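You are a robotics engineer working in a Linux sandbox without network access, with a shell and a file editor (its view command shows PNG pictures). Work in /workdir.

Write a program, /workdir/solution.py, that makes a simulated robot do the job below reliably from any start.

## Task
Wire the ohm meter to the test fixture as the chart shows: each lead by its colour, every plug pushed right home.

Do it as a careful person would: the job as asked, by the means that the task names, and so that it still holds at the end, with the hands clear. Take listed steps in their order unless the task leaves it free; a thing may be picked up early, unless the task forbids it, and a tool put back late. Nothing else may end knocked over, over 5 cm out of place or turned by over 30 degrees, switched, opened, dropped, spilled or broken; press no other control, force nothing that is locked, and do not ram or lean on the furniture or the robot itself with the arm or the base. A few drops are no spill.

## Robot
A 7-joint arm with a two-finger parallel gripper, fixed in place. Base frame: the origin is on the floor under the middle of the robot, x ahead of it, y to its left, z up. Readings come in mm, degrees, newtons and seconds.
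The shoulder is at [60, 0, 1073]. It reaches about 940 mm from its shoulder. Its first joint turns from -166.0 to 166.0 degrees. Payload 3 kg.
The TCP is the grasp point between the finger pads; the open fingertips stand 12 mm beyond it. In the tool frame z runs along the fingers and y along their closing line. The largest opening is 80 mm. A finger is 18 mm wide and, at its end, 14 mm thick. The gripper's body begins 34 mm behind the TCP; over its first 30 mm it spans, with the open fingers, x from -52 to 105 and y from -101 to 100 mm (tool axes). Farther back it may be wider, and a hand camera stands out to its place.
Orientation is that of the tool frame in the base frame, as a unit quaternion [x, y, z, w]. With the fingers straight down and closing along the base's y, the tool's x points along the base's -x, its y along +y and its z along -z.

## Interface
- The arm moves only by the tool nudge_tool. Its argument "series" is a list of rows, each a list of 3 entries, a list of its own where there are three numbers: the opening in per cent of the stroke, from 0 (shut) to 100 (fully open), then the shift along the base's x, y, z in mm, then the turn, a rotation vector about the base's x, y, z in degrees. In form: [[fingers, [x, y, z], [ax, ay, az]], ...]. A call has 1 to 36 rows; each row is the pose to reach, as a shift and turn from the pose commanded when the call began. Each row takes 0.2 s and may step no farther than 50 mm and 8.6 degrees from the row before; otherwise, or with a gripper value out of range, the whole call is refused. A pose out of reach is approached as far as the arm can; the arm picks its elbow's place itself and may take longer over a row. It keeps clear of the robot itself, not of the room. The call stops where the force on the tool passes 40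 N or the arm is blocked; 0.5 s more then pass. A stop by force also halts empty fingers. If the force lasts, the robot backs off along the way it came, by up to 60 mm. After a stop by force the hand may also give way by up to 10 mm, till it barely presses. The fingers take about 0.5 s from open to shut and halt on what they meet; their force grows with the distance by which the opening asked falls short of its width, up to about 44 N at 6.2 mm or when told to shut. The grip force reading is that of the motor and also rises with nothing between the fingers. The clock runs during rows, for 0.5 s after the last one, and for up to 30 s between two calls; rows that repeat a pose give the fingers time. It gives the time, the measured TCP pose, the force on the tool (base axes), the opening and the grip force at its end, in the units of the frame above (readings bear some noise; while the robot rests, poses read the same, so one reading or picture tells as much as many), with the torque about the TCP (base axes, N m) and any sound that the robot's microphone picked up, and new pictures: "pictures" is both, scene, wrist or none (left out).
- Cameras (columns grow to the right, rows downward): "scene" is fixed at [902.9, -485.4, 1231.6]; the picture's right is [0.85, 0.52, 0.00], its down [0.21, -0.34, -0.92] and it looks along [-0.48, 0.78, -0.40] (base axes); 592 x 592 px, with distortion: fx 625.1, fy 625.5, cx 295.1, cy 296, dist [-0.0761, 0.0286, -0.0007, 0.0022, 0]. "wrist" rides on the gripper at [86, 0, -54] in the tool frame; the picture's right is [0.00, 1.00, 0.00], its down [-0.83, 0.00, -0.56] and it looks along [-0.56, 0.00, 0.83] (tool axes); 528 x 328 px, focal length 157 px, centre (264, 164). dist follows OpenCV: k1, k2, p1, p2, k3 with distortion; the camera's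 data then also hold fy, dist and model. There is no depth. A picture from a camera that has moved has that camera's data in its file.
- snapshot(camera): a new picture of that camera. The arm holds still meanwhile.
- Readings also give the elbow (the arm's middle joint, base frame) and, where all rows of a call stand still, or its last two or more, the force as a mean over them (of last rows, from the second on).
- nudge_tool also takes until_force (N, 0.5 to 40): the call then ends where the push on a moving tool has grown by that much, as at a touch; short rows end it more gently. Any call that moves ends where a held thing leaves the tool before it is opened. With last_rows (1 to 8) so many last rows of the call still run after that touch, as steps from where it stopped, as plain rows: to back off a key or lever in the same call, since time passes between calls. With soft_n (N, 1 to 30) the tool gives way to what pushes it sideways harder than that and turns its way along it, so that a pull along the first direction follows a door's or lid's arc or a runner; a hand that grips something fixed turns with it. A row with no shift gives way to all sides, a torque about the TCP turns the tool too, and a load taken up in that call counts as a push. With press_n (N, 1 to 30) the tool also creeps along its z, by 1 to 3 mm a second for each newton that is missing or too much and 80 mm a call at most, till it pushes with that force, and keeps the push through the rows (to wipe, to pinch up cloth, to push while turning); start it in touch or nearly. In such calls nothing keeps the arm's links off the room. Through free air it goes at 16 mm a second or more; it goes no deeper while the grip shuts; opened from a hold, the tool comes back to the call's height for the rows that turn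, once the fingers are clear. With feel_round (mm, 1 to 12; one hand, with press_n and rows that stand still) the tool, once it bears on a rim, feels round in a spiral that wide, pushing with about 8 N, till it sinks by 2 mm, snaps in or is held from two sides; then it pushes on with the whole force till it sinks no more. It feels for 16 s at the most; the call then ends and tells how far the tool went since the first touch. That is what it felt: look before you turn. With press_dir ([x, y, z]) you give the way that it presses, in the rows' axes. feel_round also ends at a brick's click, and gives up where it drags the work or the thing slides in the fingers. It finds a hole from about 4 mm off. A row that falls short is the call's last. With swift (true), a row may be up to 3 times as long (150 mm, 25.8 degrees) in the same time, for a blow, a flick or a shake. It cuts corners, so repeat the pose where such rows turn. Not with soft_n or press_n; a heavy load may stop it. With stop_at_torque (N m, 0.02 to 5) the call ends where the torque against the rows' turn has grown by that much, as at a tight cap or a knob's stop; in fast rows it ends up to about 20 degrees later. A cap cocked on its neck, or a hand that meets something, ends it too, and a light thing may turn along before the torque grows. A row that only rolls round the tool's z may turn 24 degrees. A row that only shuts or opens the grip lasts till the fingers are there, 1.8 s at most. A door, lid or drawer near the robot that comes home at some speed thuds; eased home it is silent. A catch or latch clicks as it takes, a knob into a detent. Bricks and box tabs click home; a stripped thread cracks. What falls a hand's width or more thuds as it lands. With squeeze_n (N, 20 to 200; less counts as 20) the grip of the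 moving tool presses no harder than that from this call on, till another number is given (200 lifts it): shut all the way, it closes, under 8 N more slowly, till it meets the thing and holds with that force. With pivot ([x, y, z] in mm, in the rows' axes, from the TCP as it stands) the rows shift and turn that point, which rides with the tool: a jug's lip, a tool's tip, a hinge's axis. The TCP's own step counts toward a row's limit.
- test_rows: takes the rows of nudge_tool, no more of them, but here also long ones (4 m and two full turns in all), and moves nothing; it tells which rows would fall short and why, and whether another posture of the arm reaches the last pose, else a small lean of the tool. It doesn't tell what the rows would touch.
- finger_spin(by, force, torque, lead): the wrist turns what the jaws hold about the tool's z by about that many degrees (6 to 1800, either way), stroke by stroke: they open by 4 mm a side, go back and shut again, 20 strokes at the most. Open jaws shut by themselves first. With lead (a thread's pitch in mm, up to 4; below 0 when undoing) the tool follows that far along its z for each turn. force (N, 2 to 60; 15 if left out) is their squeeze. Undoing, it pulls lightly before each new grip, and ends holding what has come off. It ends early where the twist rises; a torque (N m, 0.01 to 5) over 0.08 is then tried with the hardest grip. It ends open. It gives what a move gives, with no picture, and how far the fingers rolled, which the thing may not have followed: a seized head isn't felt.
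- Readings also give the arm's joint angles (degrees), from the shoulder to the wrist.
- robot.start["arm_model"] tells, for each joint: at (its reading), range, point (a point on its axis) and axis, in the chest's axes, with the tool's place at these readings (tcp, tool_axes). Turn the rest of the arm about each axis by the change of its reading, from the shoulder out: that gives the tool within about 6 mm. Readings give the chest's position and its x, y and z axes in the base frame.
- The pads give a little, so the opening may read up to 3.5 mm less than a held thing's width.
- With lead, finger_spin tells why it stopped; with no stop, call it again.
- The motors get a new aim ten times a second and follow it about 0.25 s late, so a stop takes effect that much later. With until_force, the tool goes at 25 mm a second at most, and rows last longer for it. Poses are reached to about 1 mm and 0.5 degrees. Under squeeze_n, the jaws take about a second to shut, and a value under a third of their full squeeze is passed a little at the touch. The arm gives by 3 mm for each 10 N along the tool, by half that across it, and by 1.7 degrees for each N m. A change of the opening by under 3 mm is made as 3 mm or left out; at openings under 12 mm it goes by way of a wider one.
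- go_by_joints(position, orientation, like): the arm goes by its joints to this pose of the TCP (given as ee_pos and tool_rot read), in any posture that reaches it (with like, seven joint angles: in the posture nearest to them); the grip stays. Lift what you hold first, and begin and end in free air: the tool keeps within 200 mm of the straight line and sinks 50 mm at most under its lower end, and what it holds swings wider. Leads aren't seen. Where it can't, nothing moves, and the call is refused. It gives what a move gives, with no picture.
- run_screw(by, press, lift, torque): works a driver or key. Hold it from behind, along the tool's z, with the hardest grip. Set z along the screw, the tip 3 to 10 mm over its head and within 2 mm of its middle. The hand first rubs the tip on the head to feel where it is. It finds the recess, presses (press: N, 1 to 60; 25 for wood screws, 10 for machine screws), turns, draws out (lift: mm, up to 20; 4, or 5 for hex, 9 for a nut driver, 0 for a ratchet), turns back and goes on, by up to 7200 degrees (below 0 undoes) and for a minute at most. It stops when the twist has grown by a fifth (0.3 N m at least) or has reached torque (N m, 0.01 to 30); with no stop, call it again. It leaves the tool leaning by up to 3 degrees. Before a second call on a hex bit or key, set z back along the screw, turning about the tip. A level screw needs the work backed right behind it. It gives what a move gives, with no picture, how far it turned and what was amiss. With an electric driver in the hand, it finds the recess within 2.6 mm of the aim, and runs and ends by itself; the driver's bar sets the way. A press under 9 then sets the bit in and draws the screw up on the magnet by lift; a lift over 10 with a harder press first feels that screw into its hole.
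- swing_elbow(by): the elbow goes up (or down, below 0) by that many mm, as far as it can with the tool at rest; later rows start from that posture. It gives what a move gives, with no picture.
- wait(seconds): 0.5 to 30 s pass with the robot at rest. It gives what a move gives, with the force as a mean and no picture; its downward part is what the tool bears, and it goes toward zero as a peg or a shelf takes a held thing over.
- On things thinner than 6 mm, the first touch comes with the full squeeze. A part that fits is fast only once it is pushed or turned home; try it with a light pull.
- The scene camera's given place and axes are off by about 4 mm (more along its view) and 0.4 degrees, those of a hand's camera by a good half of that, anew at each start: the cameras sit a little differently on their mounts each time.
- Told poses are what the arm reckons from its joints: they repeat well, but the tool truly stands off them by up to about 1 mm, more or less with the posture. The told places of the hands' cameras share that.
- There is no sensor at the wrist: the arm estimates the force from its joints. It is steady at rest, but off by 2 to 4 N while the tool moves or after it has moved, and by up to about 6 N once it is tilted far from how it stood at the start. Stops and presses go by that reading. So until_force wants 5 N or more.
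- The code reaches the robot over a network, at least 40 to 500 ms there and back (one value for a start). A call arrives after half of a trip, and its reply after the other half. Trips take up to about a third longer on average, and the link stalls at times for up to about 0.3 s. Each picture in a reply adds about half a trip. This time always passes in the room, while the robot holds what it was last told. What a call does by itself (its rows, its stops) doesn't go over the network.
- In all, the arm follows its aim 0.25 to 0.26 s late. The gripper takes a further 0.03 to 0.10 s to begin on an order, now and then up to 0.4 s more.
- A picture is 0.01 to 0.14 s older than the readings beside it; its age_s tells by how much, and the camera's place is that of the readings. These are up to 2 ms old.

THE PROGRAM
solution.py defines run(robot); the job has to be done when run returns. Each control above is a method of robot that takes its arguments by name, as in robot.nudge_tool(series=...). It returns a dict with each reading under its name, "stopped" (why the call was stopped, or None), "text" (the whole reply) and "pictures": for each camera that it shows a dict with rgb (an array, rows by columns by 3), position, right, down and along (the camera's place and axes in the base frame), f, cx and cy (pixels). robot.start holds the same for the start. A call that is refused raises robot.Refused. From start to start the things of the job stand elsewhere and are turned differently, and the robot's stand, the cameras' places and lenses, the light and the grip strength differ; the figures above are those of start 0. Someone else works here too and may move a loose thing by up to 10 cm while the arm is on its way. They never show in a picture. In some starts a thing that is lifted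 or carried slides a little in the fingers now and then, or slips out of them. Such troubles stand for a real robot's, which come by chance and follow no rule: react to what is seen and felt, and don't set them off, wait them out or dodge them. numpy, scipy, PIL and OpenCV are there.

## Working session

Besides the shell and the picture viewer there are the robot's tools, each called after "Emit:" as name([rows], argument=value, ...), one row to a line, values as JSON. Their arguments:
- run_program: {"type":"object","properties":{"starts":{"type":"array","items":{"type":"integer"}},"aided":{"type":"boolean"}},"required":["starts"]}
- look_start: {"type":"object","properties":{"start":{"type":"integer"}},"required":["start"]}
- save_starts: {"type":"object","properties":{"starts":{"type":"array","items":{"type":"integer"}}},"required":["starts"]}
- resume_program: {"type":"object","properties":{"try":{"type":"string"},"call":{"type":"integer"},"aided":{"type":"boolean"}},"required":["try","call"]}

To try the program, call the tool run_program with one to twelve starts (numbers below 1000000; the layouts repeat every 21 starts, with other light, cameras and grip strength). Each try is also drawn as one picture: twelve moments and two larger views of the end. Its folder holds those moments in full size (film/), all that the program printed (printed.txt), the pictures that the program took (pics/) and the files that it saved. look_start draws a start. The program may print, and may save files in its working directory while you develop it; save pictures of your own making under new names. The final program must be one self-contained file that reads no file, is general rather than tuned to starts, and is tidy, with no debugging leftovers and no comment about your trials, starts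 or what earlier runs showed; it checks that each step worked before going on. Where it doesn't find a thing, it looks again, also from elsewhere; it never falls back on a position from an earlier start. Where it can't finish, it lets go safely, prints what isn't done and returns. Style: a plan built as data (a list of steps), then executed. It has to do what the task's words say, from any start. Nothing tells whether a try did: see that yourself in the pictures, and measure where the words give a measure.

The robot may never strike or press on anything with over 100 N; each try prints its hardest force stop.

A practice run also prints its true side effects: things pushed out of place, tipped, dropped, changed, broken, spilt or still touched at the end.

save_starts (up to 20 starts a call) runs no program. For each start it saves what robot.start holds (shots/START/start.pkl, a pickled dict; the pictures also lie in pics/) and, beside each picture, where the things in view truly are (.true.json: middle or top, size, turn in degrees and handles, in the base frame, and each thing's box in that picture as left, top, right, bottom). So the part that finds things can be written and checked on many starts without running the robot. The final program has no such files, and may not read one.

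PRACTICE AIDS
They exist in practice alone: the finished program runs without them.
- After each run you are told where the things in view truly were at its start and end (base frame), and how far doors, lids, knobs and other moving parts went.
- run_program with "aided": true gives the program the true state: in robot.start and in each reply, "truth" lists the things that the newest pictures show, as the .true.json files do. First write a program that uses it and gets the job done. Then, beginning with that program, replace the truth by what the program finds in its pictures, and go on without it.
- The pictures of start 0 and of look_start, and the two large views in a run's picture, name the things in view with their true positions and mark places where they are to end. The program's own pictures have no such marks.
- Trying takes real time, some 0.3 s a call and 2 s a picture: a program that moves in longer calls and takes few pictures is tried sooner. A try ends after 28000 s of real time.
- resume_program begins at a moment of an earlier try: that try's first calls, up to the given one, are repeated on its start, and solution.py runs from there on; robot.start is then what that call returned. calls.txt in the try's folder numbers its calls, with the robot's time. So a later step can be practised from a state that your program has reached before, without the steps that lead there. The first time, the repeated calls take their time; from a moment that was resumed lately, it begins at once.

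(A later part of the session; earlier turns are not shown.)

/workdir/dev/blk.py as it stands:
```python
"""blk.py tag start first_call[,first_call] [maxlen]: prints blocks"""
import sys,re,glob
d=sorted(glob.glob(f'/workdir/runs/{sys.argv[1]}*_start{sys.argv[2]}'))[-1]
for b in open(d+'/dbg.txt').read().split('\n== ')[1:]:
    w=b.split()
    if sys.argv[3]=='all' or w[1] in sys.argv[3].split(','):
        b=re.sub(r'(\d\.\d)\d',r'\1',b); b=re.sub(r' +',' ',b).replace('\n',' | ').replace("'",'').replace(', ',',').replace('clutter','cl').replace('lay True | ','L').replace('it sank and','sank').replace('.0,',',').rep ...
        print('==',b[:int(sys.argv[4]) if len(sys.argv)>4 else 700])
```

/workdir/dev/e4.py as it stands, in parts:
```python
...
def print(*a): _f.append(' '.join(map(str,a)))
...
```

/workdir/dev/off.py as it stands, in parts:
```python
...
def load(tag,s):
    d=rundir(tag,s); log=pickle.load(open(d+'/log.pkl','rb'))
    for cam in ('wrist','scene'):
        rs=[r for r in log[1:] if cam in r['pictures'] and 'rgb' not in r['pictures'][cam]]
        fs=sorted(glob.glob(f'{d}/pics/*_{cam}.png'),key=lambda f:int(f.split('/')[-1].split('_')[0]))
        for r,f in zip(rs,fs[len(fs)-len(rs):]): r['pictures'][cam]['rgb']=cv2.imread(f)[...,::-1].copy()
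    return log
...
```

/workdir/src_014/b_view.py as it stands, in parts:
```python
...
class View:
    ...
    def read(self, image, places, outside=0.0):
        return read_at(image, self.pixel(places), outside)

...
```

```bash
cd /workdir; python3 dev/blk.py 018 7 all 520; python3 dev/blk.py 018 13 all 520
```

```text
== blue 35 #10 #11 #12 | found [(u411 d205 e153 h153,0.0),(u447 d245 e135 h153,0.0)] [((40,0,0),5),((40,0,0),11)] #13 | close u410 d204 e152 h153 0.0 moved 1.4 | take (40,0,0) cl 3.5 high 0.0 | width 10.7 #14 | slide 0.9 T(ax1 tilt0) | landing u-400 d228 e82 h90 (meter,2) 7.3 | carry (meter,2) 0 wound 0.0 #15 | slide -0.5 T(ax0 tilt6) | enter -0.2 [-3.8,2.4,-2.7]  | enter 2.3 [-3. ,3.3,-6.4]  | regrip 0.0 | TROUBLE the blue lead slipped out of the fingers #16 | again meter 0.0 #17 | H m0 None T? | H m1 None T? | H m2 
== blue 101 #20 #21 #22 #23 | found [(u-345 d166 e114 h103,0.0)] [((40,20,0),22)] #24 | close u-345 d167 e113 h104 0.0 moved 0.9 | take (40,20,0) cl 15.7 high 0.1 | width 10.7 #25 | slide 1.3 T(ax2 tilt-1) | landing u-400 d228 e82 h90 (meter,2) 2.1 | carry (meter,2) 0 wound 0.0 #26 | slide 0.7 T(ax1 tilt7) | enter 0.1 [-4.5,1.7,-4.6]  | enter 4.2 [ -8.4,4. ,-10.8]  | enter 10.1 [ 0.3,-5. ,-10.2]  | regrip 0.0 | TROUBLE the blue lead slipped out of the fingers #27 | again meter 0.6 #28 | H m0 None T? | H m1 None T? | H
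== blue 179 #31 #32 #33 #34 | found [(u-81 d82 e152 h67,0.0)] []
== yellow 196 #35 #36 #37 | found [(u123 d184 e63 h109,0.0),(u112 d148 e98 h109,0.0)] [((40,0,0),21),((40,0,0),10)] #38 | close u110 d148 e97 h108 0.0 moved 2.8 | take (40,0,0) cl 4.4 high -0.1 | width 10.7 #39 | slide -0.3 T(ax0 tilt-2) | landing u380 d173 e162 h-90 (fixture,0) 2.3 | carry (fixture,0) 0 wound 0.0 #40 | slide -1.5 T(ax-1 tilt1) | enter 9.5 [-0.6,-0.3,-9.6]  | push -1.8 26.0 SNAP
== yellow 238 #41 | found [(u285 d63 e219 h-96,0.0)] []
== yellow 243 |  [251 t=504] nudge_tool pop [ 1.2,1.1,-1.8] #42 | landing u380 d173 e162 h-90 (fixture,0) 3.4 | carry (fixture,0) 0 wound 0.0 #43 | slide 0.7 T(ax1 tilt2) | enter 1.9 [ -0.6,-0.6,-13.4] sank  | push -0.4 1.0 SNAP
== yellow 276 #44 | found [(u276 d58 e213 h-93,0.0)] []
== yellow 281 |  [289 t=594] nudge_tool pop [ 1.2,-0.4,-1. ] #45 | landing u380 d173 e162 h-90 (fixture,0) 3.4 | carry (fixture,0) 0 wound 0.0 #46 | slide 0.3 T(ax1 tilt5) | enter 0.7 [ -0.4,-2.7,-13.1] sank  | regrip 11.1 | push -0.4 1.2 SNAP
== yellow 318 #47 | found [(u270 d56 e211 h-95,0.0)] []
== yellow 323 |  [331 t=695] nudge_tool pop [ 1.1,0.1,-1.4] #48 | landing u380 d173 e162 h-90 (fixture,0) 3.4 | carry (fixture,0) 0 wound 0.0 #49 | slide 0.3 T(ax1 tilt1) | enter 7.3 [-0.5,-0.2,-7.4] : the force o | push -0.2 24.0 SNAP
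== yellow 355 #50 | found [(u179 d41 e207 h-91,0.0)] []
== yellow 360 |  [368 t=783] nudge_tool pop [ 1.4,1.6,-1.2] #51 | landing u380 d173 e162 h-90 (fixture,0) 3.4 | carry (fixture,0) 0 wound 0.0 #52 | slide 1.1 T(ax1 tilt11) | enter 1.0 [-3.3,2.5,-5.3]  | enter 4.7 [ -6. ,3.4,-10.2]  | enter 9.8 [ 0.3,-5.6,-9.9]  | regrip 11.1 | push 5.8 3.1 no snap #53 | slide 10.1 T(ax-10 tilt21) | sweep False [ 0.2,-0.4,2.3] | enter 9.8 [ 0.2,0.1,-9.9]  | regrip 11.1 | push 7.7 2.4 no snap #54 | slide -0.5 T(ax-10 tilt14) | sweep False [0.6,0.1,1.5] | enter 9.9 [ -0.6,0.1,-10. ]  | r
== yellow 441 #56 #57 #58 #59 | found [(u267 d65 e196 h-95,0.0),(u96 d81 e164 h66,0.0)] [((40,-14,0),15)] #60 | close u95 d82 e163 h67 0.0 moved 1.8 | take (40,-14,0) cl 5.7 high -0.1 | width 10.7 #61 | slide 1.5 T(ax3 tilt0) | landing u380 d173 e162 h-90 (fixture,0) 2.3 | carry (fixture,0) 0 wound 0.0 #62 | slide 1.1 T(ax1 tilt3) | enter -0.0 [-0.4,-1.1,-1.5]  | enter 1.3 [-0.8,4. ,-3.4]  | enter 3.4 [ 5. ,-5.4,-9.5]  | TROUBLE the yellow plugs pin did not find the socket |  [502 t=1125] nudge_tool stopped in row 1: 
== yellow 521 #67 #68 #69 #70 | found [(u224 d78 e172 h-110,0.0),(u78 d90 e154 h83,0.0)] [((40,-20,0),22)] #71 | close u75 d91 e154 h83 0.0 moved 2.3 | take (40,-20,0) cl 23.0 high 2.9 | TROUBLE F! come down round the yellow lead
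== yellow 546 #72 #73 #74 #75 | found [(u224 d78 e172 h-110,0.0)] []
== black 560 #76 #77 #78 | found [(u6 d129 e106 h-94,0.0),(u4 d169 e66 h-93,0.0)] [((40,0,0),3),((40,0,0),3)] #79 | close u3 d168 e66 h-93 0.0 moved 0.8 | take (40,0,0) cl 0.0 high -0.3 | width 10.7 #80 | slide -0.5 T(ax-0 tilt0) | landing u-380 d213 e82 h90 (meter,3) 5.0 | carry (meter,3) 0 wound 0.0 #81 | slide -0.7 T(ax0 tilt3) | enter -0.3 [-3.8,2.1,-2.1]  | enter 2.2 [ 0.4,3.3,-10.4] sank  | regrip 10.7 | push -2.1 18.9 SNAP
== black 608 #82 | found [(u-312 d144 e115 h97,0.1)] [((40,0,0),16)] #83 | close u-316 d148 e113 h96 0.1 moved 3.8 | TROUBLE there is no room to take the black plug
== black 617 #84 | found [(u-124 d102 e132 h-90,0.1)] [((40,20,0),15)] #85 | close u-124 d103 e131 h-92 0.1 moved 1.2 | take (40,20,0) cl 0.0 high 0.1 | width 3.0 | TROUBLE F! get the black lead squarely
== black 633 #86 #87 #88 #89 | found [(u-184 d108 e126 h99,0.1)] [((40,-20,0),14)] #90 | close u-122 d102 e132 h-86 0.1 moved 62.0 #91 | close u-181 d107 e127 h99 0.1 moved 59.0 #92 | close u-314 d147 e112 h92 0.1 moved 133.2 | TROUBLE the black plug keeps moving
== black 668 #93 #94 #95 #96 | found [] []
== black 681 |  [689 t=1436] nudge_tool pop [ 1.8,1.1,-2.4] #97 | landing u-60 d152 e82 h90 (fixture,4) 5.3 | carry (fixture,4) 6 wound 0.0 #98 | slide -1.1 T(ax0 tilt3) | enter 9.6 [-0.2,0.6,-9.7]  | push 0.7 4.1 no snap #99 | slide -4.5 T(ax-4 tilt1) | sweep False [ 0.4,-0.6,1.1] | enter 5.5 [ -0.2,0.5,-12.7] sank  | regrip 10.7 | push 0.7 2.1 SNAP
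== black 728 #100 | found [(u-17 d111 e123 h66,0.1)] []
== black 733 |  [741 t=1553] nudge_tool pop [ 2.6,0.9,-1. ] #101 | landing u-60 d152 e82 h90 (fixture,4) 6.2 | carry (fixture,4) 6 wound 0.0 #102 | slide -0.5 T(ax1 tilt3) | enter 7.3 [ 0.3,-0.1,-7.4] : the force o | push -0.4 -4.3 SNAP
== black 765 #103 | found [(u104 d147 e98 h122,0.1)] []
== black 770 |  [778 t=1642] nudge_tool pop [ 1.3,1.1,-2.1] #104 | landing u-60 d152 e82 h90 (fixture,4) 6.2 | carry (fixture,4) 6 wound 0.0 #105 | slide -0.7 T(ax-1 tilt5) | enter -0.1 [-3.7,3.5,-5.3]  | enter 5.1 [ -4.2,3.4,-12.7]  | regrip 0.0 | TROUBLE the black lead slipped out of the fingers #106 | again meter 0.6 #107 | H m0 None T? | H m1 None T? | H m2 None T? | H m3 None T? | H m4 None T? #108 | again fixture 0.0 #109 | H f1 None T? | H f0 None T? | H f3 None T? | H f4 0.0 T-5 | H f2 None T?
== black 827 #110 | found [(u119 d161 e84 h126,0.1)] [((40,0,0),4)] #111 | close u118 d163 e83 h126 0.0 moved 1.3 | take (40,0,0) cl 0.0 high 0.0 | width 10.7 #112 | slide -0.3 T(ax-0 tilt0) | carry (meter,3) 0 wound 0.0 | LLLlay True #113 | slide -1.9 T(ax-1 tilt1) | enter 5.1 [ -0.3,-0.5,-12.4] sank  | push 0.5 0.5 SNAP
== red 857 #114 #115 #116 | found [(u-94 d103 e131 h-91,0.0),(u-94 d62 e171 h-91,0.0)] []
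== green 869 #117 #118 #119 | found [(u-2 d88 e147 h82,0.0),(u8 d50 e187 h72,0.0)] [((40,-20,0),13)] #120 | close u-3 d89 e145 h82 0.0 moved 1.5 | take (40,-20,0) cl 4.4 high -0.1 | width 10.7 #121 | slide -0.1 T(ax1 tilt-2) | landing u220 d152 e98 h-90 (meter,4) 1.8 | carry (meter,4) -6 wound 0.0 #122 | slide 2.5 T(ax-0 tilt4) | enter 3.8 [ -0.9,-0. ,-16.9] sank  | push -3.6 17.9 SNAP
== green 912 #123 | found [(u125 d94 e153 h-44,0.0)] [((40,0,0),8)] #124 | close u124 d94 e152 h-44 0.0 moved 1.2 | take (40,0,0) cl 0.0 high -0.2 | width 10.7 #125 | slide 0.5 T(ax1 tilt0) | carry (fixture,2) 0 wound 0.0 | LLLlay True #126 | slide -0.3 T(ax0 tilt1) | enter 7.7 [-0.4,0. ,-7.8] : the force o | push 3.0 1.2 no snap #127 | slide 0.1 T(ax1 tilt-0) | sweep False [0.8,0.1,1.4] | enter 8.8 [-0.5,0.1,-8.9]  | regrip 10.7 | push 2.3 2.1 SNAP
== blue 960 #128 #129 #130 | found [(u-74 d89 e145 h53,0.0)] []
== blue 972 | found [(u-74 d89 e145 h53,0.0)] [] #131 | cord u-145 d102 e132 h75 (0,180,7) | take (0,180,7) cl 1.9 high -0.4 | width 3.0 | landing u140 d165 e82 h90 None 2.6
== blue 999 #132 #133 #134 #135 | found [(u-196 d110 e124 h-161,0.0),(u-36 d131 e103 h98,0.0)] [((40,-7,0),10),((40,0,0),4)] #136 | close u-127 d124 e110 h36 0.0 moved 91.3 #137 | close u-128 d124 e110 h36 0.0 moved 1.2 | take (40,-20,0) cl 7.3 high -0.5 | width 10.7 #138 | slide 0.7 T(ax2 tilt-1) | landing u-400 d228 e82 h90 (meter,2) 2.3 | carry (meter,2) 0 wound 0.0 #139 | slide 0.3 T(ax1 tilt-0) | enter 0.9 [ -0.1,-0.1,-12.7] sank  | push 0.4 0.7 SNAP
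== blue 1057 #140 | found [(u-177 d168 e66 h-91,0.0)] []
== blue 1061 |  [1069 t=2270] nudge_tool pop [ 0. ,2.7,-1.6] #141 | landing u-400 d228 e82 h90 (meter,2) 3.2 | carry (meter,2) 0 wound 0.0 #142 | slide -0.7 T(ax-0 tilt1) | enter 6.6 [-0.5,0.2,-6.7] : the force o | push 0.6 -1.3 SNAP
== blue 1092 #143 | found [(u-164 d167 e67 h-88,0.0)] [((40,0,0),16)] #144 | close u-167 d166 e67 h-88 0.0 moved 2.3 | take (40,0,0) cl 0.3 high 0.1 | width 10.7 #145 | slide 0.5 T(ax1 tilt0) | carry (fixture,3) 6 wound 0.0 | LLLlay True #146 | slide 0.5 T(ax1 tilt1) | enter 9.2 [-0.2,0.1,-9.3]  | push -0.3 2.1 SNAP
== yellow 1125 #147 #148 #149 | found [(u26 d79 e163 h0,0.0),(u227 d73 e177 h-112,0.0)] [((40,0,0),11)] #150 | close u25 d80 e162 h0 0.0 moved 1.9 | take (40,0,0) cl 0.7 high -0.3 | width 10.7 #151 | slide -0.3 T(ax1 tilt0) | landing u140 d165 e82 h-90 (meter,1) 1.2 | carry (meter,1) 0 wound 0.0 #152 | slide -0.7 T(ax0 tilt-0) | enter 7.1 [-0.2,0.1,-7.2] : the force o | push 0.5 20.4 SNAP
== yellow 1172 #153 | found [(u-17 d141 e93 h-127,0.0)] [((40,0,0),4)] #154 | close u-16 d142 e92 h-127 0.0 moved 1.5 | take (40,0,0) cl 4.2 high 0.0 | width 10.7 #155 | slide -0.3 T(ax1 tilt0) | carry (fixture,0) -6 wound 0.0 | refused it found no way there; nothing moved #156 | slide -0.9 T(ax0 tilt1) | enter 9.4 [-0.6,0.4,-9.5]  | push -0.0 1.5 SNAP
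== red 1198 #157 #158 #159 | found [(u-92 d65 e169 h-93,0.0),(u-116 d172 e62 h-125,0.0)] [((40,0,0),8)] #160 | close u-116 d173 e61 h-125 0.0 moved 0.5 | take (40,0,0) cl 3.7 high 0.1 | width 10.7 #161 | slide -0.1 T(ax1 tilt0) | landing u60 d161 e82 h-90 (meter,0) 1.5 | carry (meter,0) -6 wound 0.0 #162 | slide -0.5 T(ax-0 tilt3) | enter -0.4 [-0.4,0.2,-1.7]  | enter 5.5 [ 0.2,1.3,-14. ] sank  | push -2.1 18.0 SNAP
== red 1243 #163 | found [(u-85 d90 e144 h-120,0.0)] []
== red 1247 |  [1254 t=2677] nudge_tool pop [ 1. ,1.1,-2.1] #164 | landing u60 d161 e82 h-90 (meter,0) 3.0 | carry (meter,0) -6 wound 0.0 #165 | slide -0.3 T(ax-0 tilt4) | enter 1.1 [ -0.4,-0.6,-13.1] sank  | push -0.2 23.0 SNAP
== red 1275 #166 | found [(u-69 d107 e127 h-124,0.0)] []
== red 1279 |  [1286 t=2760] nudge_tool pop [ 1.6,1.1,-1.4] #167 | landing u60 d161 e82 h-90 (meter,0) 3.0 | carry (meter,0) -6 wound 0.0 #168 | slide -0.3 T(ax0 tilt1) | enter 8.4 [-0.4,0.1,-8.5]  | push -0.3 25.4 SNAP
== red 1306 #169 | found [(u-72 d114 e120 h-121,0.0)] []
== red 1310 |  [1317 t=2840] nudge_tool pop [ 0.9,1.6,-0.6] #170 | landing u60 d161 e82 h-90 (meter,0) 3.0 | carry (meter,0) -6 wound 0.0 #171 | slide -1.1 T(ax0 tilt3) | enter 8.3 [-0.3,0.5,-8.4]  | push 0.6 2.1 SNAP
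== red 1337 #172 | found [(u22 d87 e153 h-109,0.0)] []
== red 1341 |  [1348 t=2920] nudge_tool pop [ 0.4,2.2,-0.2] #173 | landing u60 d161 e82 h-90 (meter,0) 3.0 | carry (meter,0) -6 wound 0.0 #174 | slide -0.1 T(ax0 tilt5) | enter 0.0 [ 1.7,4. ,-5. ]  | enter 5.1 [ -3.8,3.6,-11.7]  | enter 9.7 [-1. ,-5.6,-9.8]  | regrip 10.7 | push -0.1 20.6 no snap #175 | slide 6.7 T(ax-11 tilt39) | sweep False [ 0.9,-0.4,1.5] | enter 10.3 [ 0.1,0.6,-10.4]  | regrip 10.7 | push 0.0 21.2 no snap #176 | slide 7.5 T(ax-8 tilt50) | sweep False [0.2,0.3,1.4] | enter 10.1 [ 0.3,0.5,-10.2]  | 
== red 1416 #178 #179 #180 #181 | found [(u-268 d113 e127 h179,0.0),(u-107 d105 e129 h-114,0.0)] [((40,0,0),2)] #182 | close u-269 d114 e126 h179 0.0 moved 0.8 | take (40,0,0) cl 0.0 high -0.2 | width 10.4 #183 | slide 0.1 T(ax0 tilt0) | landing u-220 d152 e82 h90 (fixture,1) 0.8 | carry (fixture,1) 0 wound 0.0 #184 | slide -1.3 T(ax-2 tilt1) | enter 5.3 [ -0.5,0. ,-12.8] sank  | push 0.2 2.0 SNAP
== red 1462 #185 | found [(u-77 d104 e130 h119,0.0)] []
== red 1466 |  [1473 t=3218] nudge_tool pop [ 0.5,1.8,-1.6] #186 | landing u80 d162 e82 h-90 (meter,0) 2.3 | carry (meter,0) 0 wound 0.0 #187 | slide 1.5 T(ax3 tilt4) | enter 0.6 [ -0.3,-0.2,-12.7] sank  | push 0.0 21.8 SNAP
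== check meter #188 | H m0 0.0 T-0 | H m1 -0.1 T-0 | H m2 0.0 T-0 | H m3 -0.8 T-0 | H m4 -0.8 T-0
== check fixture #189 | H f1 None T? | H f0 1.2 T-0 | H f3 0.0 T-0 | H f4 None T? | H f2 0.3 T-0 #190 | H f1 None T? | H f0 1.4 T-0 | H f3 0.0 T-0 | H f4 None T? | H f2 0.0 T-0 #191 | H f1 None T? | H f0 1.0 T-0 | H f3 0.1 T-0 | H f4 None T? | H f2 0.0 T-0
== black 1512 #192 #193 #194 | found [] []
== black 1524 |  [1531 t=3336] nudge_tool pop [ 1.2,2. ,-1.9] #195 | landing u-80 d152 e82 h90 (fixture,4) 2.3 | carry (fixture,4) 6 wound 0.0 #196 | slide -0.5 T(ax-0 tilt3) | enter 9.0 [ 0.2,0.3,-9.1]  | push -1.5 26.5 SNAP
== black 1555 #197 #198 #199 #200 | found [(u261 d148 e105 h-17,0.0)] [((40,0,0),14)] #201 | close u258 d148 e105 h-17 0.0 moved 2.6 | take (40,0,0) cl 0.0 high 0.1 | width 10.7 #202 | slide 0.7 T(ax2 tilt0) | carry (meter,3) 0 wound 286.8 | LLLlay True #203 | slide -0.3 T(ax1 tilt3) | enter -0.4 [ -0.3,-0.6,-12.2] sank  | push 0.1 -0.3 SNAP
== red 1602 #204 #205 #206 | found [(u-0 d96 e138 h-88,0.0)] []
== red 1614 |  [1623 t=3526] nudge_tool pop [ 1.3,1.2,-1.7] #207 | landing u-200 d152 e82 h90 (fixture,1) 2.2 | carry (fixture,1) 0 wound 0.0 #208 | slide -0.1 T(ax1 tilt1) | enter 8.5 [ 0.1,-0.2,-8.6]  | push 4.9 5.8 no snap #209 | slide -1.5 T(ax-1 tilt0) | sweep False [ 0.1,-0.2,2.2] | enter 6.0 [-0.1,0.3,-6.1] : the force o | regrip 10.7 | push 4.7 4.5 no snap #210 | slide -0.9 T(ax-1 tilt3) | sweep False [ 0.8,-0.1,1.5] | enter 8.0 [ 0.1,-0.4,-8.1] : the force o | regrip 10.7 | push 3.0 4.6 no snap #211 | TROUBLE
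== red 1682 #212 #213 #214 #215 | found [(u-54 d129 e105 h125,0.0),(u102 d164 e81 h-92,0.0)] [((40,-20,0),14),((40,0,0),5)] #216 | close u100 d163 e82 h-91 0.0 moved 2.3 | take (40,0,0) cl 0.4 high -0.2 | width 11.1 #217 | slide -0.1 T(ax1 tilt-9) | landing u340 d201 e82 h-90 (fixture,1) 2.0 | carry (fixture,1) 0 wound 0.0 #218 | slide -0.1 T(ax-0 tilt11) | enter 0.6 [ 2.6,1.6,-6.7]  | push -4.4 26.4 no snap #219 | slide 9.9 T(ax-9 tilt56) | sweep False [-0. ,0.4,1.4] | enter 10.4 [ -0.3,-0.3,-10.5]  | regrip 11.1 | p
== red 1764 #222 #223 #224 #225 | found [(u255 d175 e77 h-72,0.0),(u224 d79 e171 h-141,0.0)] [((40,0,0),6)] #226 | close u254 d175 e77 h-72 0.0 moved 1.1 | take (40,0,0) cl 0.9 high -0.1 | width 10.7 #227 | slide 0.3 T(ax1 tilt0) | landing u360 d188 e114 h-90 (fixture,1) 1.1 | carry (fixture,1) 0 wound 0.0 #228 | slide -0.1 T(ax-1 tilt6) | enter 0.6 [ 4. ,1.3,-3.7]  | enter 3.3 [-2. ,4.7,-6.2]  | regrip 0.0 | TROUBLE the red lead slipped out of the fingers #229 | again meter 0.6 #230 | H m0 None T? | H m1 -0.6 T-0 | H
== red 1835 #233 #234 #235 #236 | found [(u32 d58 e184 h-74,0.0)] []
== red 1849 | found [(u32 d58 e184 h-74,0.0)] [((0,192,-12),24)] #237 | TROUBLE the red plug is not where it was
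== red 1856 #238 #239 #240 #241 | found [] []
== red 1871 | found [] [] #242 | cord u106 d77 e168 h53 (0,162,7) | take (0,162,7) cl 0.0 high 0.1 | width 4.1 | landing u100 d147 e98 h90 None 0.8 | snag 271.8 stopped in row 2: the force on the tool changed by as much a | TROUBLE the red lead is caught |  [1892 t=4072] nudge_tool stopped in row 3: the force on the tool passed its limit at 46 N (the readings are from after the stop); the c [ 1.1,7.4,-13.7]
== red 1898 |  [1900 t=4084] go_by_joints the force on the tool passed its limit at 55 N (the readings are from after the stop); the commanded pose is n [-1.2,4.1,-0.4] | TROUBLE the arm was stopped on its way: the force on the tool passed its limit at 55 N (the readings are from after the stop); the commanded pose is now the measured one #243 | again meter 145.6 #244 | again meter 0.9 #245 | H m0 None T? | H m1 0.0 T-0 | H m2 -0.2 T-0 | H m3 1.9 T2 | H m4 -0.4 T-0 #246 | again fixture 53.0 #247 | again fixture 0.0 #2
== red 1926 #249 #250 #251 #252 | found [] []
== red 1940 | found [] [] #253 | cord u93 d100 e130 h30 (0,180,0) |  [1949 t=4162] nudge_tool stopped in row 12: the force on the tool passed its limit at 40 N (the readings are from after the stop); the [-1.3,3. ,0.7] | take (0,180,0) cl 0.0 high -0.3 | width 3.0 | landing u120 d138 e99 h90 None 0.6
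== red 1968 #254 #255 #256 #257 | found [(u20 d95 e91 h-158,0.0),(u245 d223 e51 h119,0.0)] [((40,0,0),6)] #258 | TROUBLE the red plug is not where it was
== check meter #259 | H m0 None T? | H m1 -0.4 T-0 | H m2 -0.6 T-0 | H m3 1.5 T2 | H m4 -0.6 T-0
== check fixture #260 | H f1 None T? | H f0 0.8 T-0 | H f3 0.0 T-0 | H f4 1.2 T1 | H f2 0.8 T-0
== red 2002 #261 #262 #263 #264 | found [(u-42 d126 e32 h-131,0.0)] [((40,0,0),17)] #265 | close u-42 d125 e33 h-131 0.0 moved 0.5 | take (40,0,0) cl 15.8 high -0.1 | width 10.7 #266 | slide 0.9 T(ax1 tilt-5) | landing u340 d231 e83 h-90 (fixture,1) 3.1 | carry (fixture,1) 0 wound 0.0 #267 | slide 0.3 T(ax1 tilt12) | enter -1.9 [-5.9,0.6,-6. ]  | enter 5.3 [ 1.2,10.3,-16.4]  | regrip 0.0 | TROUBLE the red lead slipped out of the fingers #268 | again meter 1.4 #269 | H m0 None T? | H m1 0.2 T-0 | H m2 0.2 T-0 | H m3 2.
== red 2074 #272 #273 #274 #275 | found [(u58 d92 e111 h103,0.0)] [((40,-7,0),6)] #276 | close u56 d94 e108 h108 0.0 moved 3.6 | take (40,-7,0) cl 1.6 high -0.1 | width 0.0 | TROUBLE F! get the red lead squarely
== red 2101 #277 | found [(u68 d93 e116 h109,0.0)] [((40,-14,0),37)] #278 | close u73 d99 e113 h118 0.0 moved 5.8 | take (40,-14,0) cl 0.8 high -0.2 | width 11.1 #279 | slide None T(ax-12 tilt-17) | TROUBLE the red plug sits badly in the fingers
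== red 2123 #280 | found [(u78 d91 e126 h91,0.0)] [((40,-7,0),10)] #281 | close u86 d101 e121 h100 0.0 moved 10.2 | take (40,-7,0) cl 4.0 high -0.4 | width 11.1 #282 | slide 0.1 T(ax1 tilt-21) | carry (meter,0) -12 wound 0.0 | LLLlay True #283 | slide -0.7 T(ax-1 tilt25) | enter 2.5 [ 4. ,-0.7,-9. ]  | enter 9.0 [ 1.1,5.8,-9.1]  | regrip 10.7 | push 4.8 -0.5 no snap #284 | slide -6.5 T(ax-9 tilt32) | sweep False [ 0.3,-0.2,1.7] | enter 4.5 [ -3.7,1.7,-10.2]  | regrip 10.7 | push 4.2 1.0 no snap #285 | slide -6.1 T(ax-
== red 2205 #287 #288 #289 #290 | found [(u85 d67 e161 h18,0.0)] [((40,0,0),15)] #291 | close u83 d67 e161 h20 0.0 moved 1.9 | TROUBLE there is no room to take the red plug
== red 2225 #292 | found [(u353 d188 e150 h135,0.0)] [((40,0,0),3)] #293 | TROUBLE the red plug is not where it was
== red 2234 #294 #295 #296 #297 | found [(u164 d54 e203 h-97,0.0)] []
== red 2247 | TROUBLE the red lead slipped out of the fingers #298 | again meter 0.9 #299 | H m0 None T? | H m1 0.6 T-0 | H m2 0.4 T-0 | H m3 2.3 T2 | H m4 0.4 T-0 #300 | again fixture 0.6 #301 | H f1 None T? | H f0 1.6 T-0 | H f3 0.3 T-0 | H f4 1.8 T1 | H f2 1.5 T-0 #302 | H f1 None T? | H f0 1.0 T-0 | H f3 0.1 T-0 | H f4 1.8 T1 | H f2 0.0 T-0 #303 | H f1 None T? | H f0 1.0 T-0 | H f3 -0.1 T-0 | H f4 1.6 T1 | H f2 0.0 T-0
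== red 2284 #304 #305 #306 #307 | found [(u162 d53 e203 h-96,0.0),(u69 d106 e102 h31,0.0)] [((40,0,0),10)] #308 | TROUBLE the red plug is not where it was
== red 2304 #309 #310 #311 #312 | found [(u114 d126 e109 h-39,0.0),(u162 d54 e202 h-104,0.0)] [((40,0,0),32)] #313 | close u112 d125 e110 h-39 0.0 moved 2.0 |  [2328 t=4855] nudge_tool stopped in row 13: the force on the tool passed its limit at 40 N (the readings are from after the stop); the [-0.4,0.8,-0.5] | take (40,0,0) cl 1.3 high 0.2 | width 11.1 #314 | slide 3.3 T(ax4 tilt-3) | landing u340 d217 e99 h-90 (fixture,1) 1.9 | carry (fixture,1) 0 wound 0.0 #315 | slide 3.3 T(ax3 tilt8) | enter -0.0 [ 0.1,5.2,-5.2] 
== red 2379 #320 #321 #322 #323 | found [(u14 d7 e184 h-64,0.0),(u60 d84 e122 h-2,0.0)] [((40,0,0),17)] #324 | close u59 d83 e122 h-2 0.0 moved 1.8 | take (40,0,0) cl 2.8 high 0.1 | width 10.7 #325 | slide 9.7 T(ax11 tilt0) | landing u340 d204 e115 h-90 (fixture,1) 2.3 | carry (fixture,1) 0 wound 0.0 #326 | slide 10.3 T(ax11 tilt1) | enter 9.1 [-0.2,0.1,-9.2]  | regrip 10.7 | push -1.3 25.8 SNAP
== red 2430 #327 #328 #329 #330 | found [(u39 d55 e142 h70,0.0)] [((40,-7,0),7)] #331 | close u37 d56 e141 h69 0.0 moved 1.7 | take (40,-7,0) cl 6.5 high 3.2 | TROUBLE F! come down round the red lead
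== check meter #332 | H m0 None T? | H m1 -0.6 T-0 | H m2 -0.8 T-0 | H m3 1.3 T2 | H m4 -0.8 T-0
== check fixture #333 | H f1 0.0 T-0 | H f0 -0.5 T-0 | H f3 -0.5 T-0 | H f4 1.2 T1 | H f2 0.0 T-0 #334 | end: calls 2473 time 5144.0 cpu 134.6 | 
== blue 44 #12 #13 #14 | found [(u385 d213 e109 h-174,0.0),(u423 d245 e104 h-178,0.0)] [((40,0,0),2),((40,0,0),10)] #15 | close u384 d213 e108 h-174 0.0 moved 0.6 | take (40,0,0) cl 0.0 high 0.0 | width 10.5 #16 | slide 0.9 T(ax1 tilt0) | landing u400 d187 e172 h-90 (fixture,3) 7.4 | carry (fixture,3) 0 wound 0.0 #17 | slide 0.1 T(ax-0 tilt1) | enter 7.5 [ 0.2,0.5,-7.6] : the force o | push -0.5 19.4 SNAP
== blue 85 #18 | found [(u290 d64 e227 h-97,0.0)] []
== blue 89 |  [96 t=173] nudge_tool pop [0.3,2.5,1.1] #19 | landing u400 d187 e172 h-90 (fixture,3) 9.4 | carry (fixture,3) 0 wound 0.0 #20 | slide 0.3 T(ax0 tilt1) | enter 8.0 [ 0.2,0.2,-8.1] : the force o | push -0.3 18.7 SNAP
== blue 119 #21 | found [(u288 d63 e226 h-90,0.0)] []
== blue 123 |  [130 t=259] nudge_tool pop [-0.2,1.5,0.1] #22 | landing u400 d187 e172 h-90 (fixture,3) 9.4 | carry (fixture,3) 0 wound 0.0 #23 | slide -0.5 T(ax-0 tilt1) | enter 8.2 [ 0.1,0.5,-8.3]  | push -0.8 24.6 SNAP
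== blue 153 #24 | found [(u288 d64 e225 h-89,0.0)] []
== blue 157 |  [164 t=346] nudge_tool pop [-0.3,0.7,0.9] #25 | landing u400 d187 e172 h-90 (fixture,3) 9.4 | carry (fixture,3) 0 wound 0.0 #26 | slide 0.1 T(ax-0 tilt1) | enter 8.6 [-0.2,-0.2,-8.7]  | push -0.5 23.2 SNAP
== blue 187 #27 | found [(u287 d63 e225 h-90,0.0)] []
== blue 191 |  [198 t=432] nudge_tool pop [ 0.4,2.3,-0.4] #28 | landing u400 d187 e172 h-90 (fixture,3) 9.4 | carry (fixture,3) 0 wound 0.0 #29 | slide -0.1 T(ax-0 tilt1) | enter 8.4 [-0.1,0.1,-8.5]  | push -0.6 23.4 SNAP
== blue 221 #30 | found [(u287 d64 e223 h-86,0.0)] []
== blue 225 |  [232 t=519] nudge_tool pop [-1.2,2.2,0. ] #31 | landing u400 d187 e172 h-90 (fixture,3) 9.4 | carry (fixture,3) 0 wound 0.0 #32 | slide 0.1 T(ax-0 tilt1) | enter 8.5 [ 0. ,0.3,-8.6]  | push -0.4 23.7 SNAP
== blue 255 #33 | found [(u284 d62 e223 h-86,0.0)] []
== yellow 259 #34 #35 #36 | found [(u69 d206 e47 h116,0.0),(u52 d166 e83 h116,0.0)] [((40,0,0),18),((40,0,0),4)] #37 | close u51 d166 e82 h116 0.0 moved 0.6 | take (40,0,0) cl 0.0 high 0.0 | width 10.7 #38 | slide -0.1 T(ax-0 tilt0) | landing u320 d203 e76 h-90 (fixture,0) 2.1 | carry (fixture,0) 0 wound 0.0 #39 | slide -0.1 T(ax-1 tilt1) | enter 6.8 [ 0.3,0.3,-6.9]  | push -3.8 21.1 SNAP
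== yellow 302 #40 | found [(u210 d128 e134 h-112,0.0)] [((40,7,0),6)] #41 | close u211 d128 e133 h-111 0.0 moved 1.5 | take (40,7,0) cl 4.4 high 0.1 | width 10.9 #42 | slide 0.3 T(ax1 tilt0) | carry (meter,1) 0 wound 0.0 | LLLlay True #43 | slide -0.9 T(ax-1 tilt1) | enter 6.2 [-0.2,-0.1,-6.2]  | push -0.3 23.5 SNAP
== black 332 #44 #45 #46 | found [(u-97 d145 e89 h-66,0.0),(u-80 d181 e53 h-65,0.0)] [((40,0,0),3),((40,0,0),3)] #47 | close u-97 d145 e89 h-66 0.0 moved 0.1 | take (40,0,0) cl 0.0 high 0.2 | width 10.9 #48 | slide 0.1 T(ax0 tilt0) | landing u-60 d158 e76 h90 (fixture,4) 1.2 | carry (fixture,4) 0 wound 0.0 #49 | slide -1.1 T(ax-2 tilt1) | enter 6.5 [-0.5,0.6,-6.6]  | push -1.4 27.2 SNAP
== black 375 #50 | found [(u-43 d148 e86 h133,0.0)] [((40,0,0),2)] #51 | close u-44 d148 e86 h133 0.0 moved 0.4 | take (40,0,0) cl 0.0 high 0.2 | width 10.9 #52 | slide -0.3 T(ax-0 tilt0) | carry (meter,3) 0 wound 0.0 | LLLlay True #53 | slide -0.9 T(ax-1 tilt1) | enter 7.3 [-0.5,-0.1,-7.3] : the force o | push 0.0 16.9 SNAP
== red 404 #54 #55 #56 | found [(u-96 d60 e174 h-85,0.0),(u-93 d100 e134 h-85,0.0)] [((40,20,0),13)] #57 | close u-92 d100 e134 h-85 0.0 moved 1.4 | take (40,20,0) cl 0.0 high 0.2 | width 10.9 #58 | slide -0.3 T(ax0 tilt-1) | landing u-180 d158 e76 h90 (fixture,1) 1.0 | carry (fixture,1) 0 wound 0.0 #59 | slide -1.5 T(ax-1 tilt1) | enter 5.5 [ -0.4,-0.4,-13. ] sank  | push -0.5 21.8 SNAP
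== red 450 #60 | found [(u5 d118 e118 h145,0.0)] [((40,20,0),20)] #61 | close u3 d119 e116 h145 0.0 moved 2.4 | take (40,20,0) cl 1.8 high 0.1 | width 10.9 #62 | slide -0.3 T(ax-0 tilt-2) | carry (meter,0) 0 wound 0.0 | LLLlay True #63 | slide -0.9 T(ax-2 tilt2) | enter 6.8 [-0.2,-0.6,-6.8]  | push -0.3 24.2 SNAP
== green 480 #64 #65 #66 | found [(u158 d66 e198 h89,0.0),(u164 d36 e228 h65,0.0)] []
== blue 492 #67 #68 #69 | found [(u286 d64 e222 h-84,0.0)] []
== blue 502 |  [511 t=1144] nudge_tool pop [-1.2,2.1,0.3] #70 | landing u160 d156 e108 h-90 (meter,2) 2.2 | carry (meter,2) 0 wound 0.0 #71 | slide 0.1 T(ax0 tilt1) | enter 5.6 [ -0. ,-0.3,-13.4] sank  | push -0.6 19.9 SNAP
== blue 533 #72 | found [(u32 d98 e149 h-104,0.0)] []
== blue 537 |  [544 t=1227] nudge_tool pop [-0.7,2.8,0.4] #73 | landing u-100 d158 e76 h90 (fixture,3) 2.3 | carry (fixture,3) 0 wound 0.0 #74 | slide 0.7 T(ax-0 tilt1) | enter 9.4 [-0.2,0.2,-9.5]  | push -0.3 23.3 SNAP
== blue 565 #75 | found [(u-32 d140 e94 h123,0.0)] [((40,0,0),2)] #76 | close u-33 d141 e93 h123 0.0 moved 1.1 | take (40,0,0) cl 0.0 high 0.1 | width 10.9 #77 | slide -0.5 T(ax-1 tilt-1) | carry (meter,2) 0 wound 0.0 | LLLlay True #78 | slide -1.1 T(ax-1 tilt-0) | enter 6.8 [-0.3,-0.6,-6.8]  | push -0.7 23.8 SNAP
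== green 595 #79 #80 #81 | found [(u158 d67 e198 h90,0.0),(u167 d38 e225 h66,0.0)] []
== green 608 | found [(u158 d67 e198 h90,0.0),(u167 d38 e225 h66,0.0)] [((0,180,16),17),((0,144,12),53)] #82 | close u158 d67 e198 h90 0.0 moved 0.2 | take (0,180,16) cl 1.6 high 0.3 | width 10.3 | landing u160 d156 e108 h90 None 0.9
== green 637 #83 #84 #85 #86 | found [(u198 d206 e56 h59,0.0),(u453 d266 e107 h14,0.0)] [((40,0,0),10),((40,0,0),8)] #87 | close u453 d267 e106 h14 0.0 moved 0.5 | take (40,0,0) cl 0.0 high 0.0 | width 10.9 #88 | slide 0.1 T(ax-1 tilt0) | landing u400 d187 e172 h-90 (fixture,2) 2.1 | carry (fixture,2) 0 wound 0.0 #89 | slide -0.9 T(ax-2 tilt1) | enter 9.5 [ 0.6,0. ,-9.6]  | push -1.0 22.3 SNAP
== green 688 #90 | found [(u215 d59 e202 h-117,0.0)] []
== green 692 |  [699 t=1570] nudge_tool pop [-0.7,2.2,-0.4] #91 | landing u-140 d158 e76 h90 (fixture,2) 3.2 | carry (fixture,2) 0 wound 0.0 #92 | slide 0.1 T(ax-0 tilt1) | enter 7.6 [-0.1,-0.5,-7.7] : the force o | push -0.3 19.6 SNAP
== green 722 #93 | found [(u83 d148 e120 h132,0.0)] [((40,0,0),4)] #94 | close u81 d150 e118 h132 0.0 moved 2.9 | take (40,0,0) cl 0.0 high 0.2 | width 10.5 #95 | slide -0.3 T(ax-1 tilt0) | carry (meter,4) 0 wound 0.0 | LLLlay True #96 | slide -0.9 T(ax-1 tilt1) | enter 6.9 [-0.3,-0.4,-6.9]  | push -2.8 21.7 SNAP
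== check meter #97 | H m0 0.0 T-0 | H m1 -0.4 T-0 | H m2 -0.8 T-0 | H m3 -0.6 T-0 | H m4 -0.4 T-0
== check fixture #98 | H f1 0.8 T-0 | H f0 -0.1 T-0 | H f3 0.8 T-0 | H f4 0.8 T-0 | H f2 0.8 T-0 #99 | end: calls 766 time 1727.8 cpu 30.2 | 
```

```bash
cd /workdir && python3 - <<'E'
import re,glob,pickle,numpy as np
for tag,ss in (('013',(0,3,5,6,7,8,9,10,11)),('014',(1,2,7,12,13,14,15,16,17,18,19,20)),('018',(7,13))):
  for s in ss:
    d=glob.glob(f'runs/{tag}_start{s}')[0]; L=open(d+'/dbg.txt').read().split('\n'); out=[]; t0=None
    for i,l in enumerate(L):
        m=re.match(r'slide \S+ T\(ax(\S+) tilt(\S+)\)',l)
        if m and L[i-1].startswith(('take (40','width')): t0=(int(m.group(1)),abs(int(m.group(2))))
        elif m and t0 is not None: out.append('%d/%d'%(int(m.group(1))-t0[0],int(m.group(2))-t0[1])); t0=None
    log=pickle.load(open(d+'/log.pkl','rb')); g=[r['grip_force'] for r in log if 9<r['width']<12]
    print(tag,s,'grip %.0f'%np.median(g),' '.join(out[:14]))
E
```

```text
013 0 grip 44 -2/0 -1/1 -1/1 -1/0 -2/-1 -2/0 -2/0 -1/0 -1/1 -1/1 -1/1 0/1
013 3 grip 29 -1/1 -1/0 -2/1 -1/4 -1/1 -2/1 -1/1 -1/2 0/0 -1/1 -1/1 -1/6 -1/0
013 5 grip 25 0/0 -1/0 0/1 -1/1 -2/1 -2/0 -1/1 -1/1 -1/1 -1/0 0/1
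013 6 grip 32 -2/1 -3/-1 0/3 -2/6 -1/1 -2/3 0/0 -3/1 -1/1 -1/0 -1/2 -2/0 -1/0
013 7 grip 31 0/-1 -1/1 0/0 -2/0 1/12 -1/0 -1/1 -1/2 0/3 -2/2 -1/0 -1/1 -1/1 -1/-1
013 8 grip 40 -1/0 -1/0 -2/1 -1/0 -1/1 -1/0 0/0 -2/1 -1/0 -1/0
013 9 grip 35 -2/0 0/0 -1/1 0/1 -1/1 -1/1 -1/1 -1/1 0/0 0/5 -1/4
013 10 grip 32 -2/0 -1/1 1/1 0/1 -2/1 -1/0 -3/-1 -1/-1 -2/0 -2/0 -1/0 -1/1 -2/0
013 11 grip 32 -1/1 -1/1 -1/0 0/1 -1/0 -1/2 0/1 -1/0 -1/0 -2/0
014 1 grip 30 -1/1 -2/0 -1/1 -1/0 -1/1 -1/0 -1/1 -1/1 -1/2
014 2 grip 27 -1/0 -2/0 -1/-1 -1/0 -1/1 -1/1 0/1 -1/0 -1/0 -1/0 0/1 -2/0 -1/1
014 7 grip 31 -1/2 -1/2 -2/1 -1/4 -1/1 -1/3 -1/1 -2/0 -2/2
014 12 grip 42 -1/1 -1/0 0/1 0/0 -1/1 -1/1 -1/1 0/1 1/1 -1/0
014 13 grip 27 0/0 -1/0 -1/-1 -1/0 -2/0 -1/0 -1/0 -1/0 -2/-1 -1/0 -2/-1 -1/1
014 14 grip 25 -1/4 -1/0 -1/0 -1/-4 -2/0 -2/1 -1/1 -1/1 -1/1 -1/0 -2/0
014 15 grip 41 -1/1 -1/1 -1/1 0/4 -1/0 -2/0 0/1 -2/0
014 16 grip 26 -2/0 0/0 -1/0 0/1 -1/0 -1/0 -1/1 -1/1 0/1 -1/0
014 17 grip 25 0/1 0/3 -1/1 -1/0 -2/3 -1/0 -1/4 -1/7 2/3 -1/0 -1/1
014 18 grip 28 -1/1 -1/3 -1/0 -2/5 0/1 0/0 -2/3 -1/1 -1/1 1/4 0/4 -1/3
014 19 grip 41 0/0 -1/0 -1/1 -1/0 -1/1 -1/1 0/1 -1/1 -1/0 -2/2
014 20 grip 36 0/0 -1/1 -1/1 0/0 -1/0 -1/1 -1/0 -2/1 -1/1 -1/1
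018 7 grip 31 -1/6 -1/6 -1/-1 -2/3 0/3 -1/1 -1/2 -1/1 -1/-1 0/1 -1/0 -1/1 -1/3 -2/1
018 13 grip 27 -1/1 -1/1 -2/1 -2/1 -1/1 -1/0 -2/0 0/-1 -1/1 0/1
```

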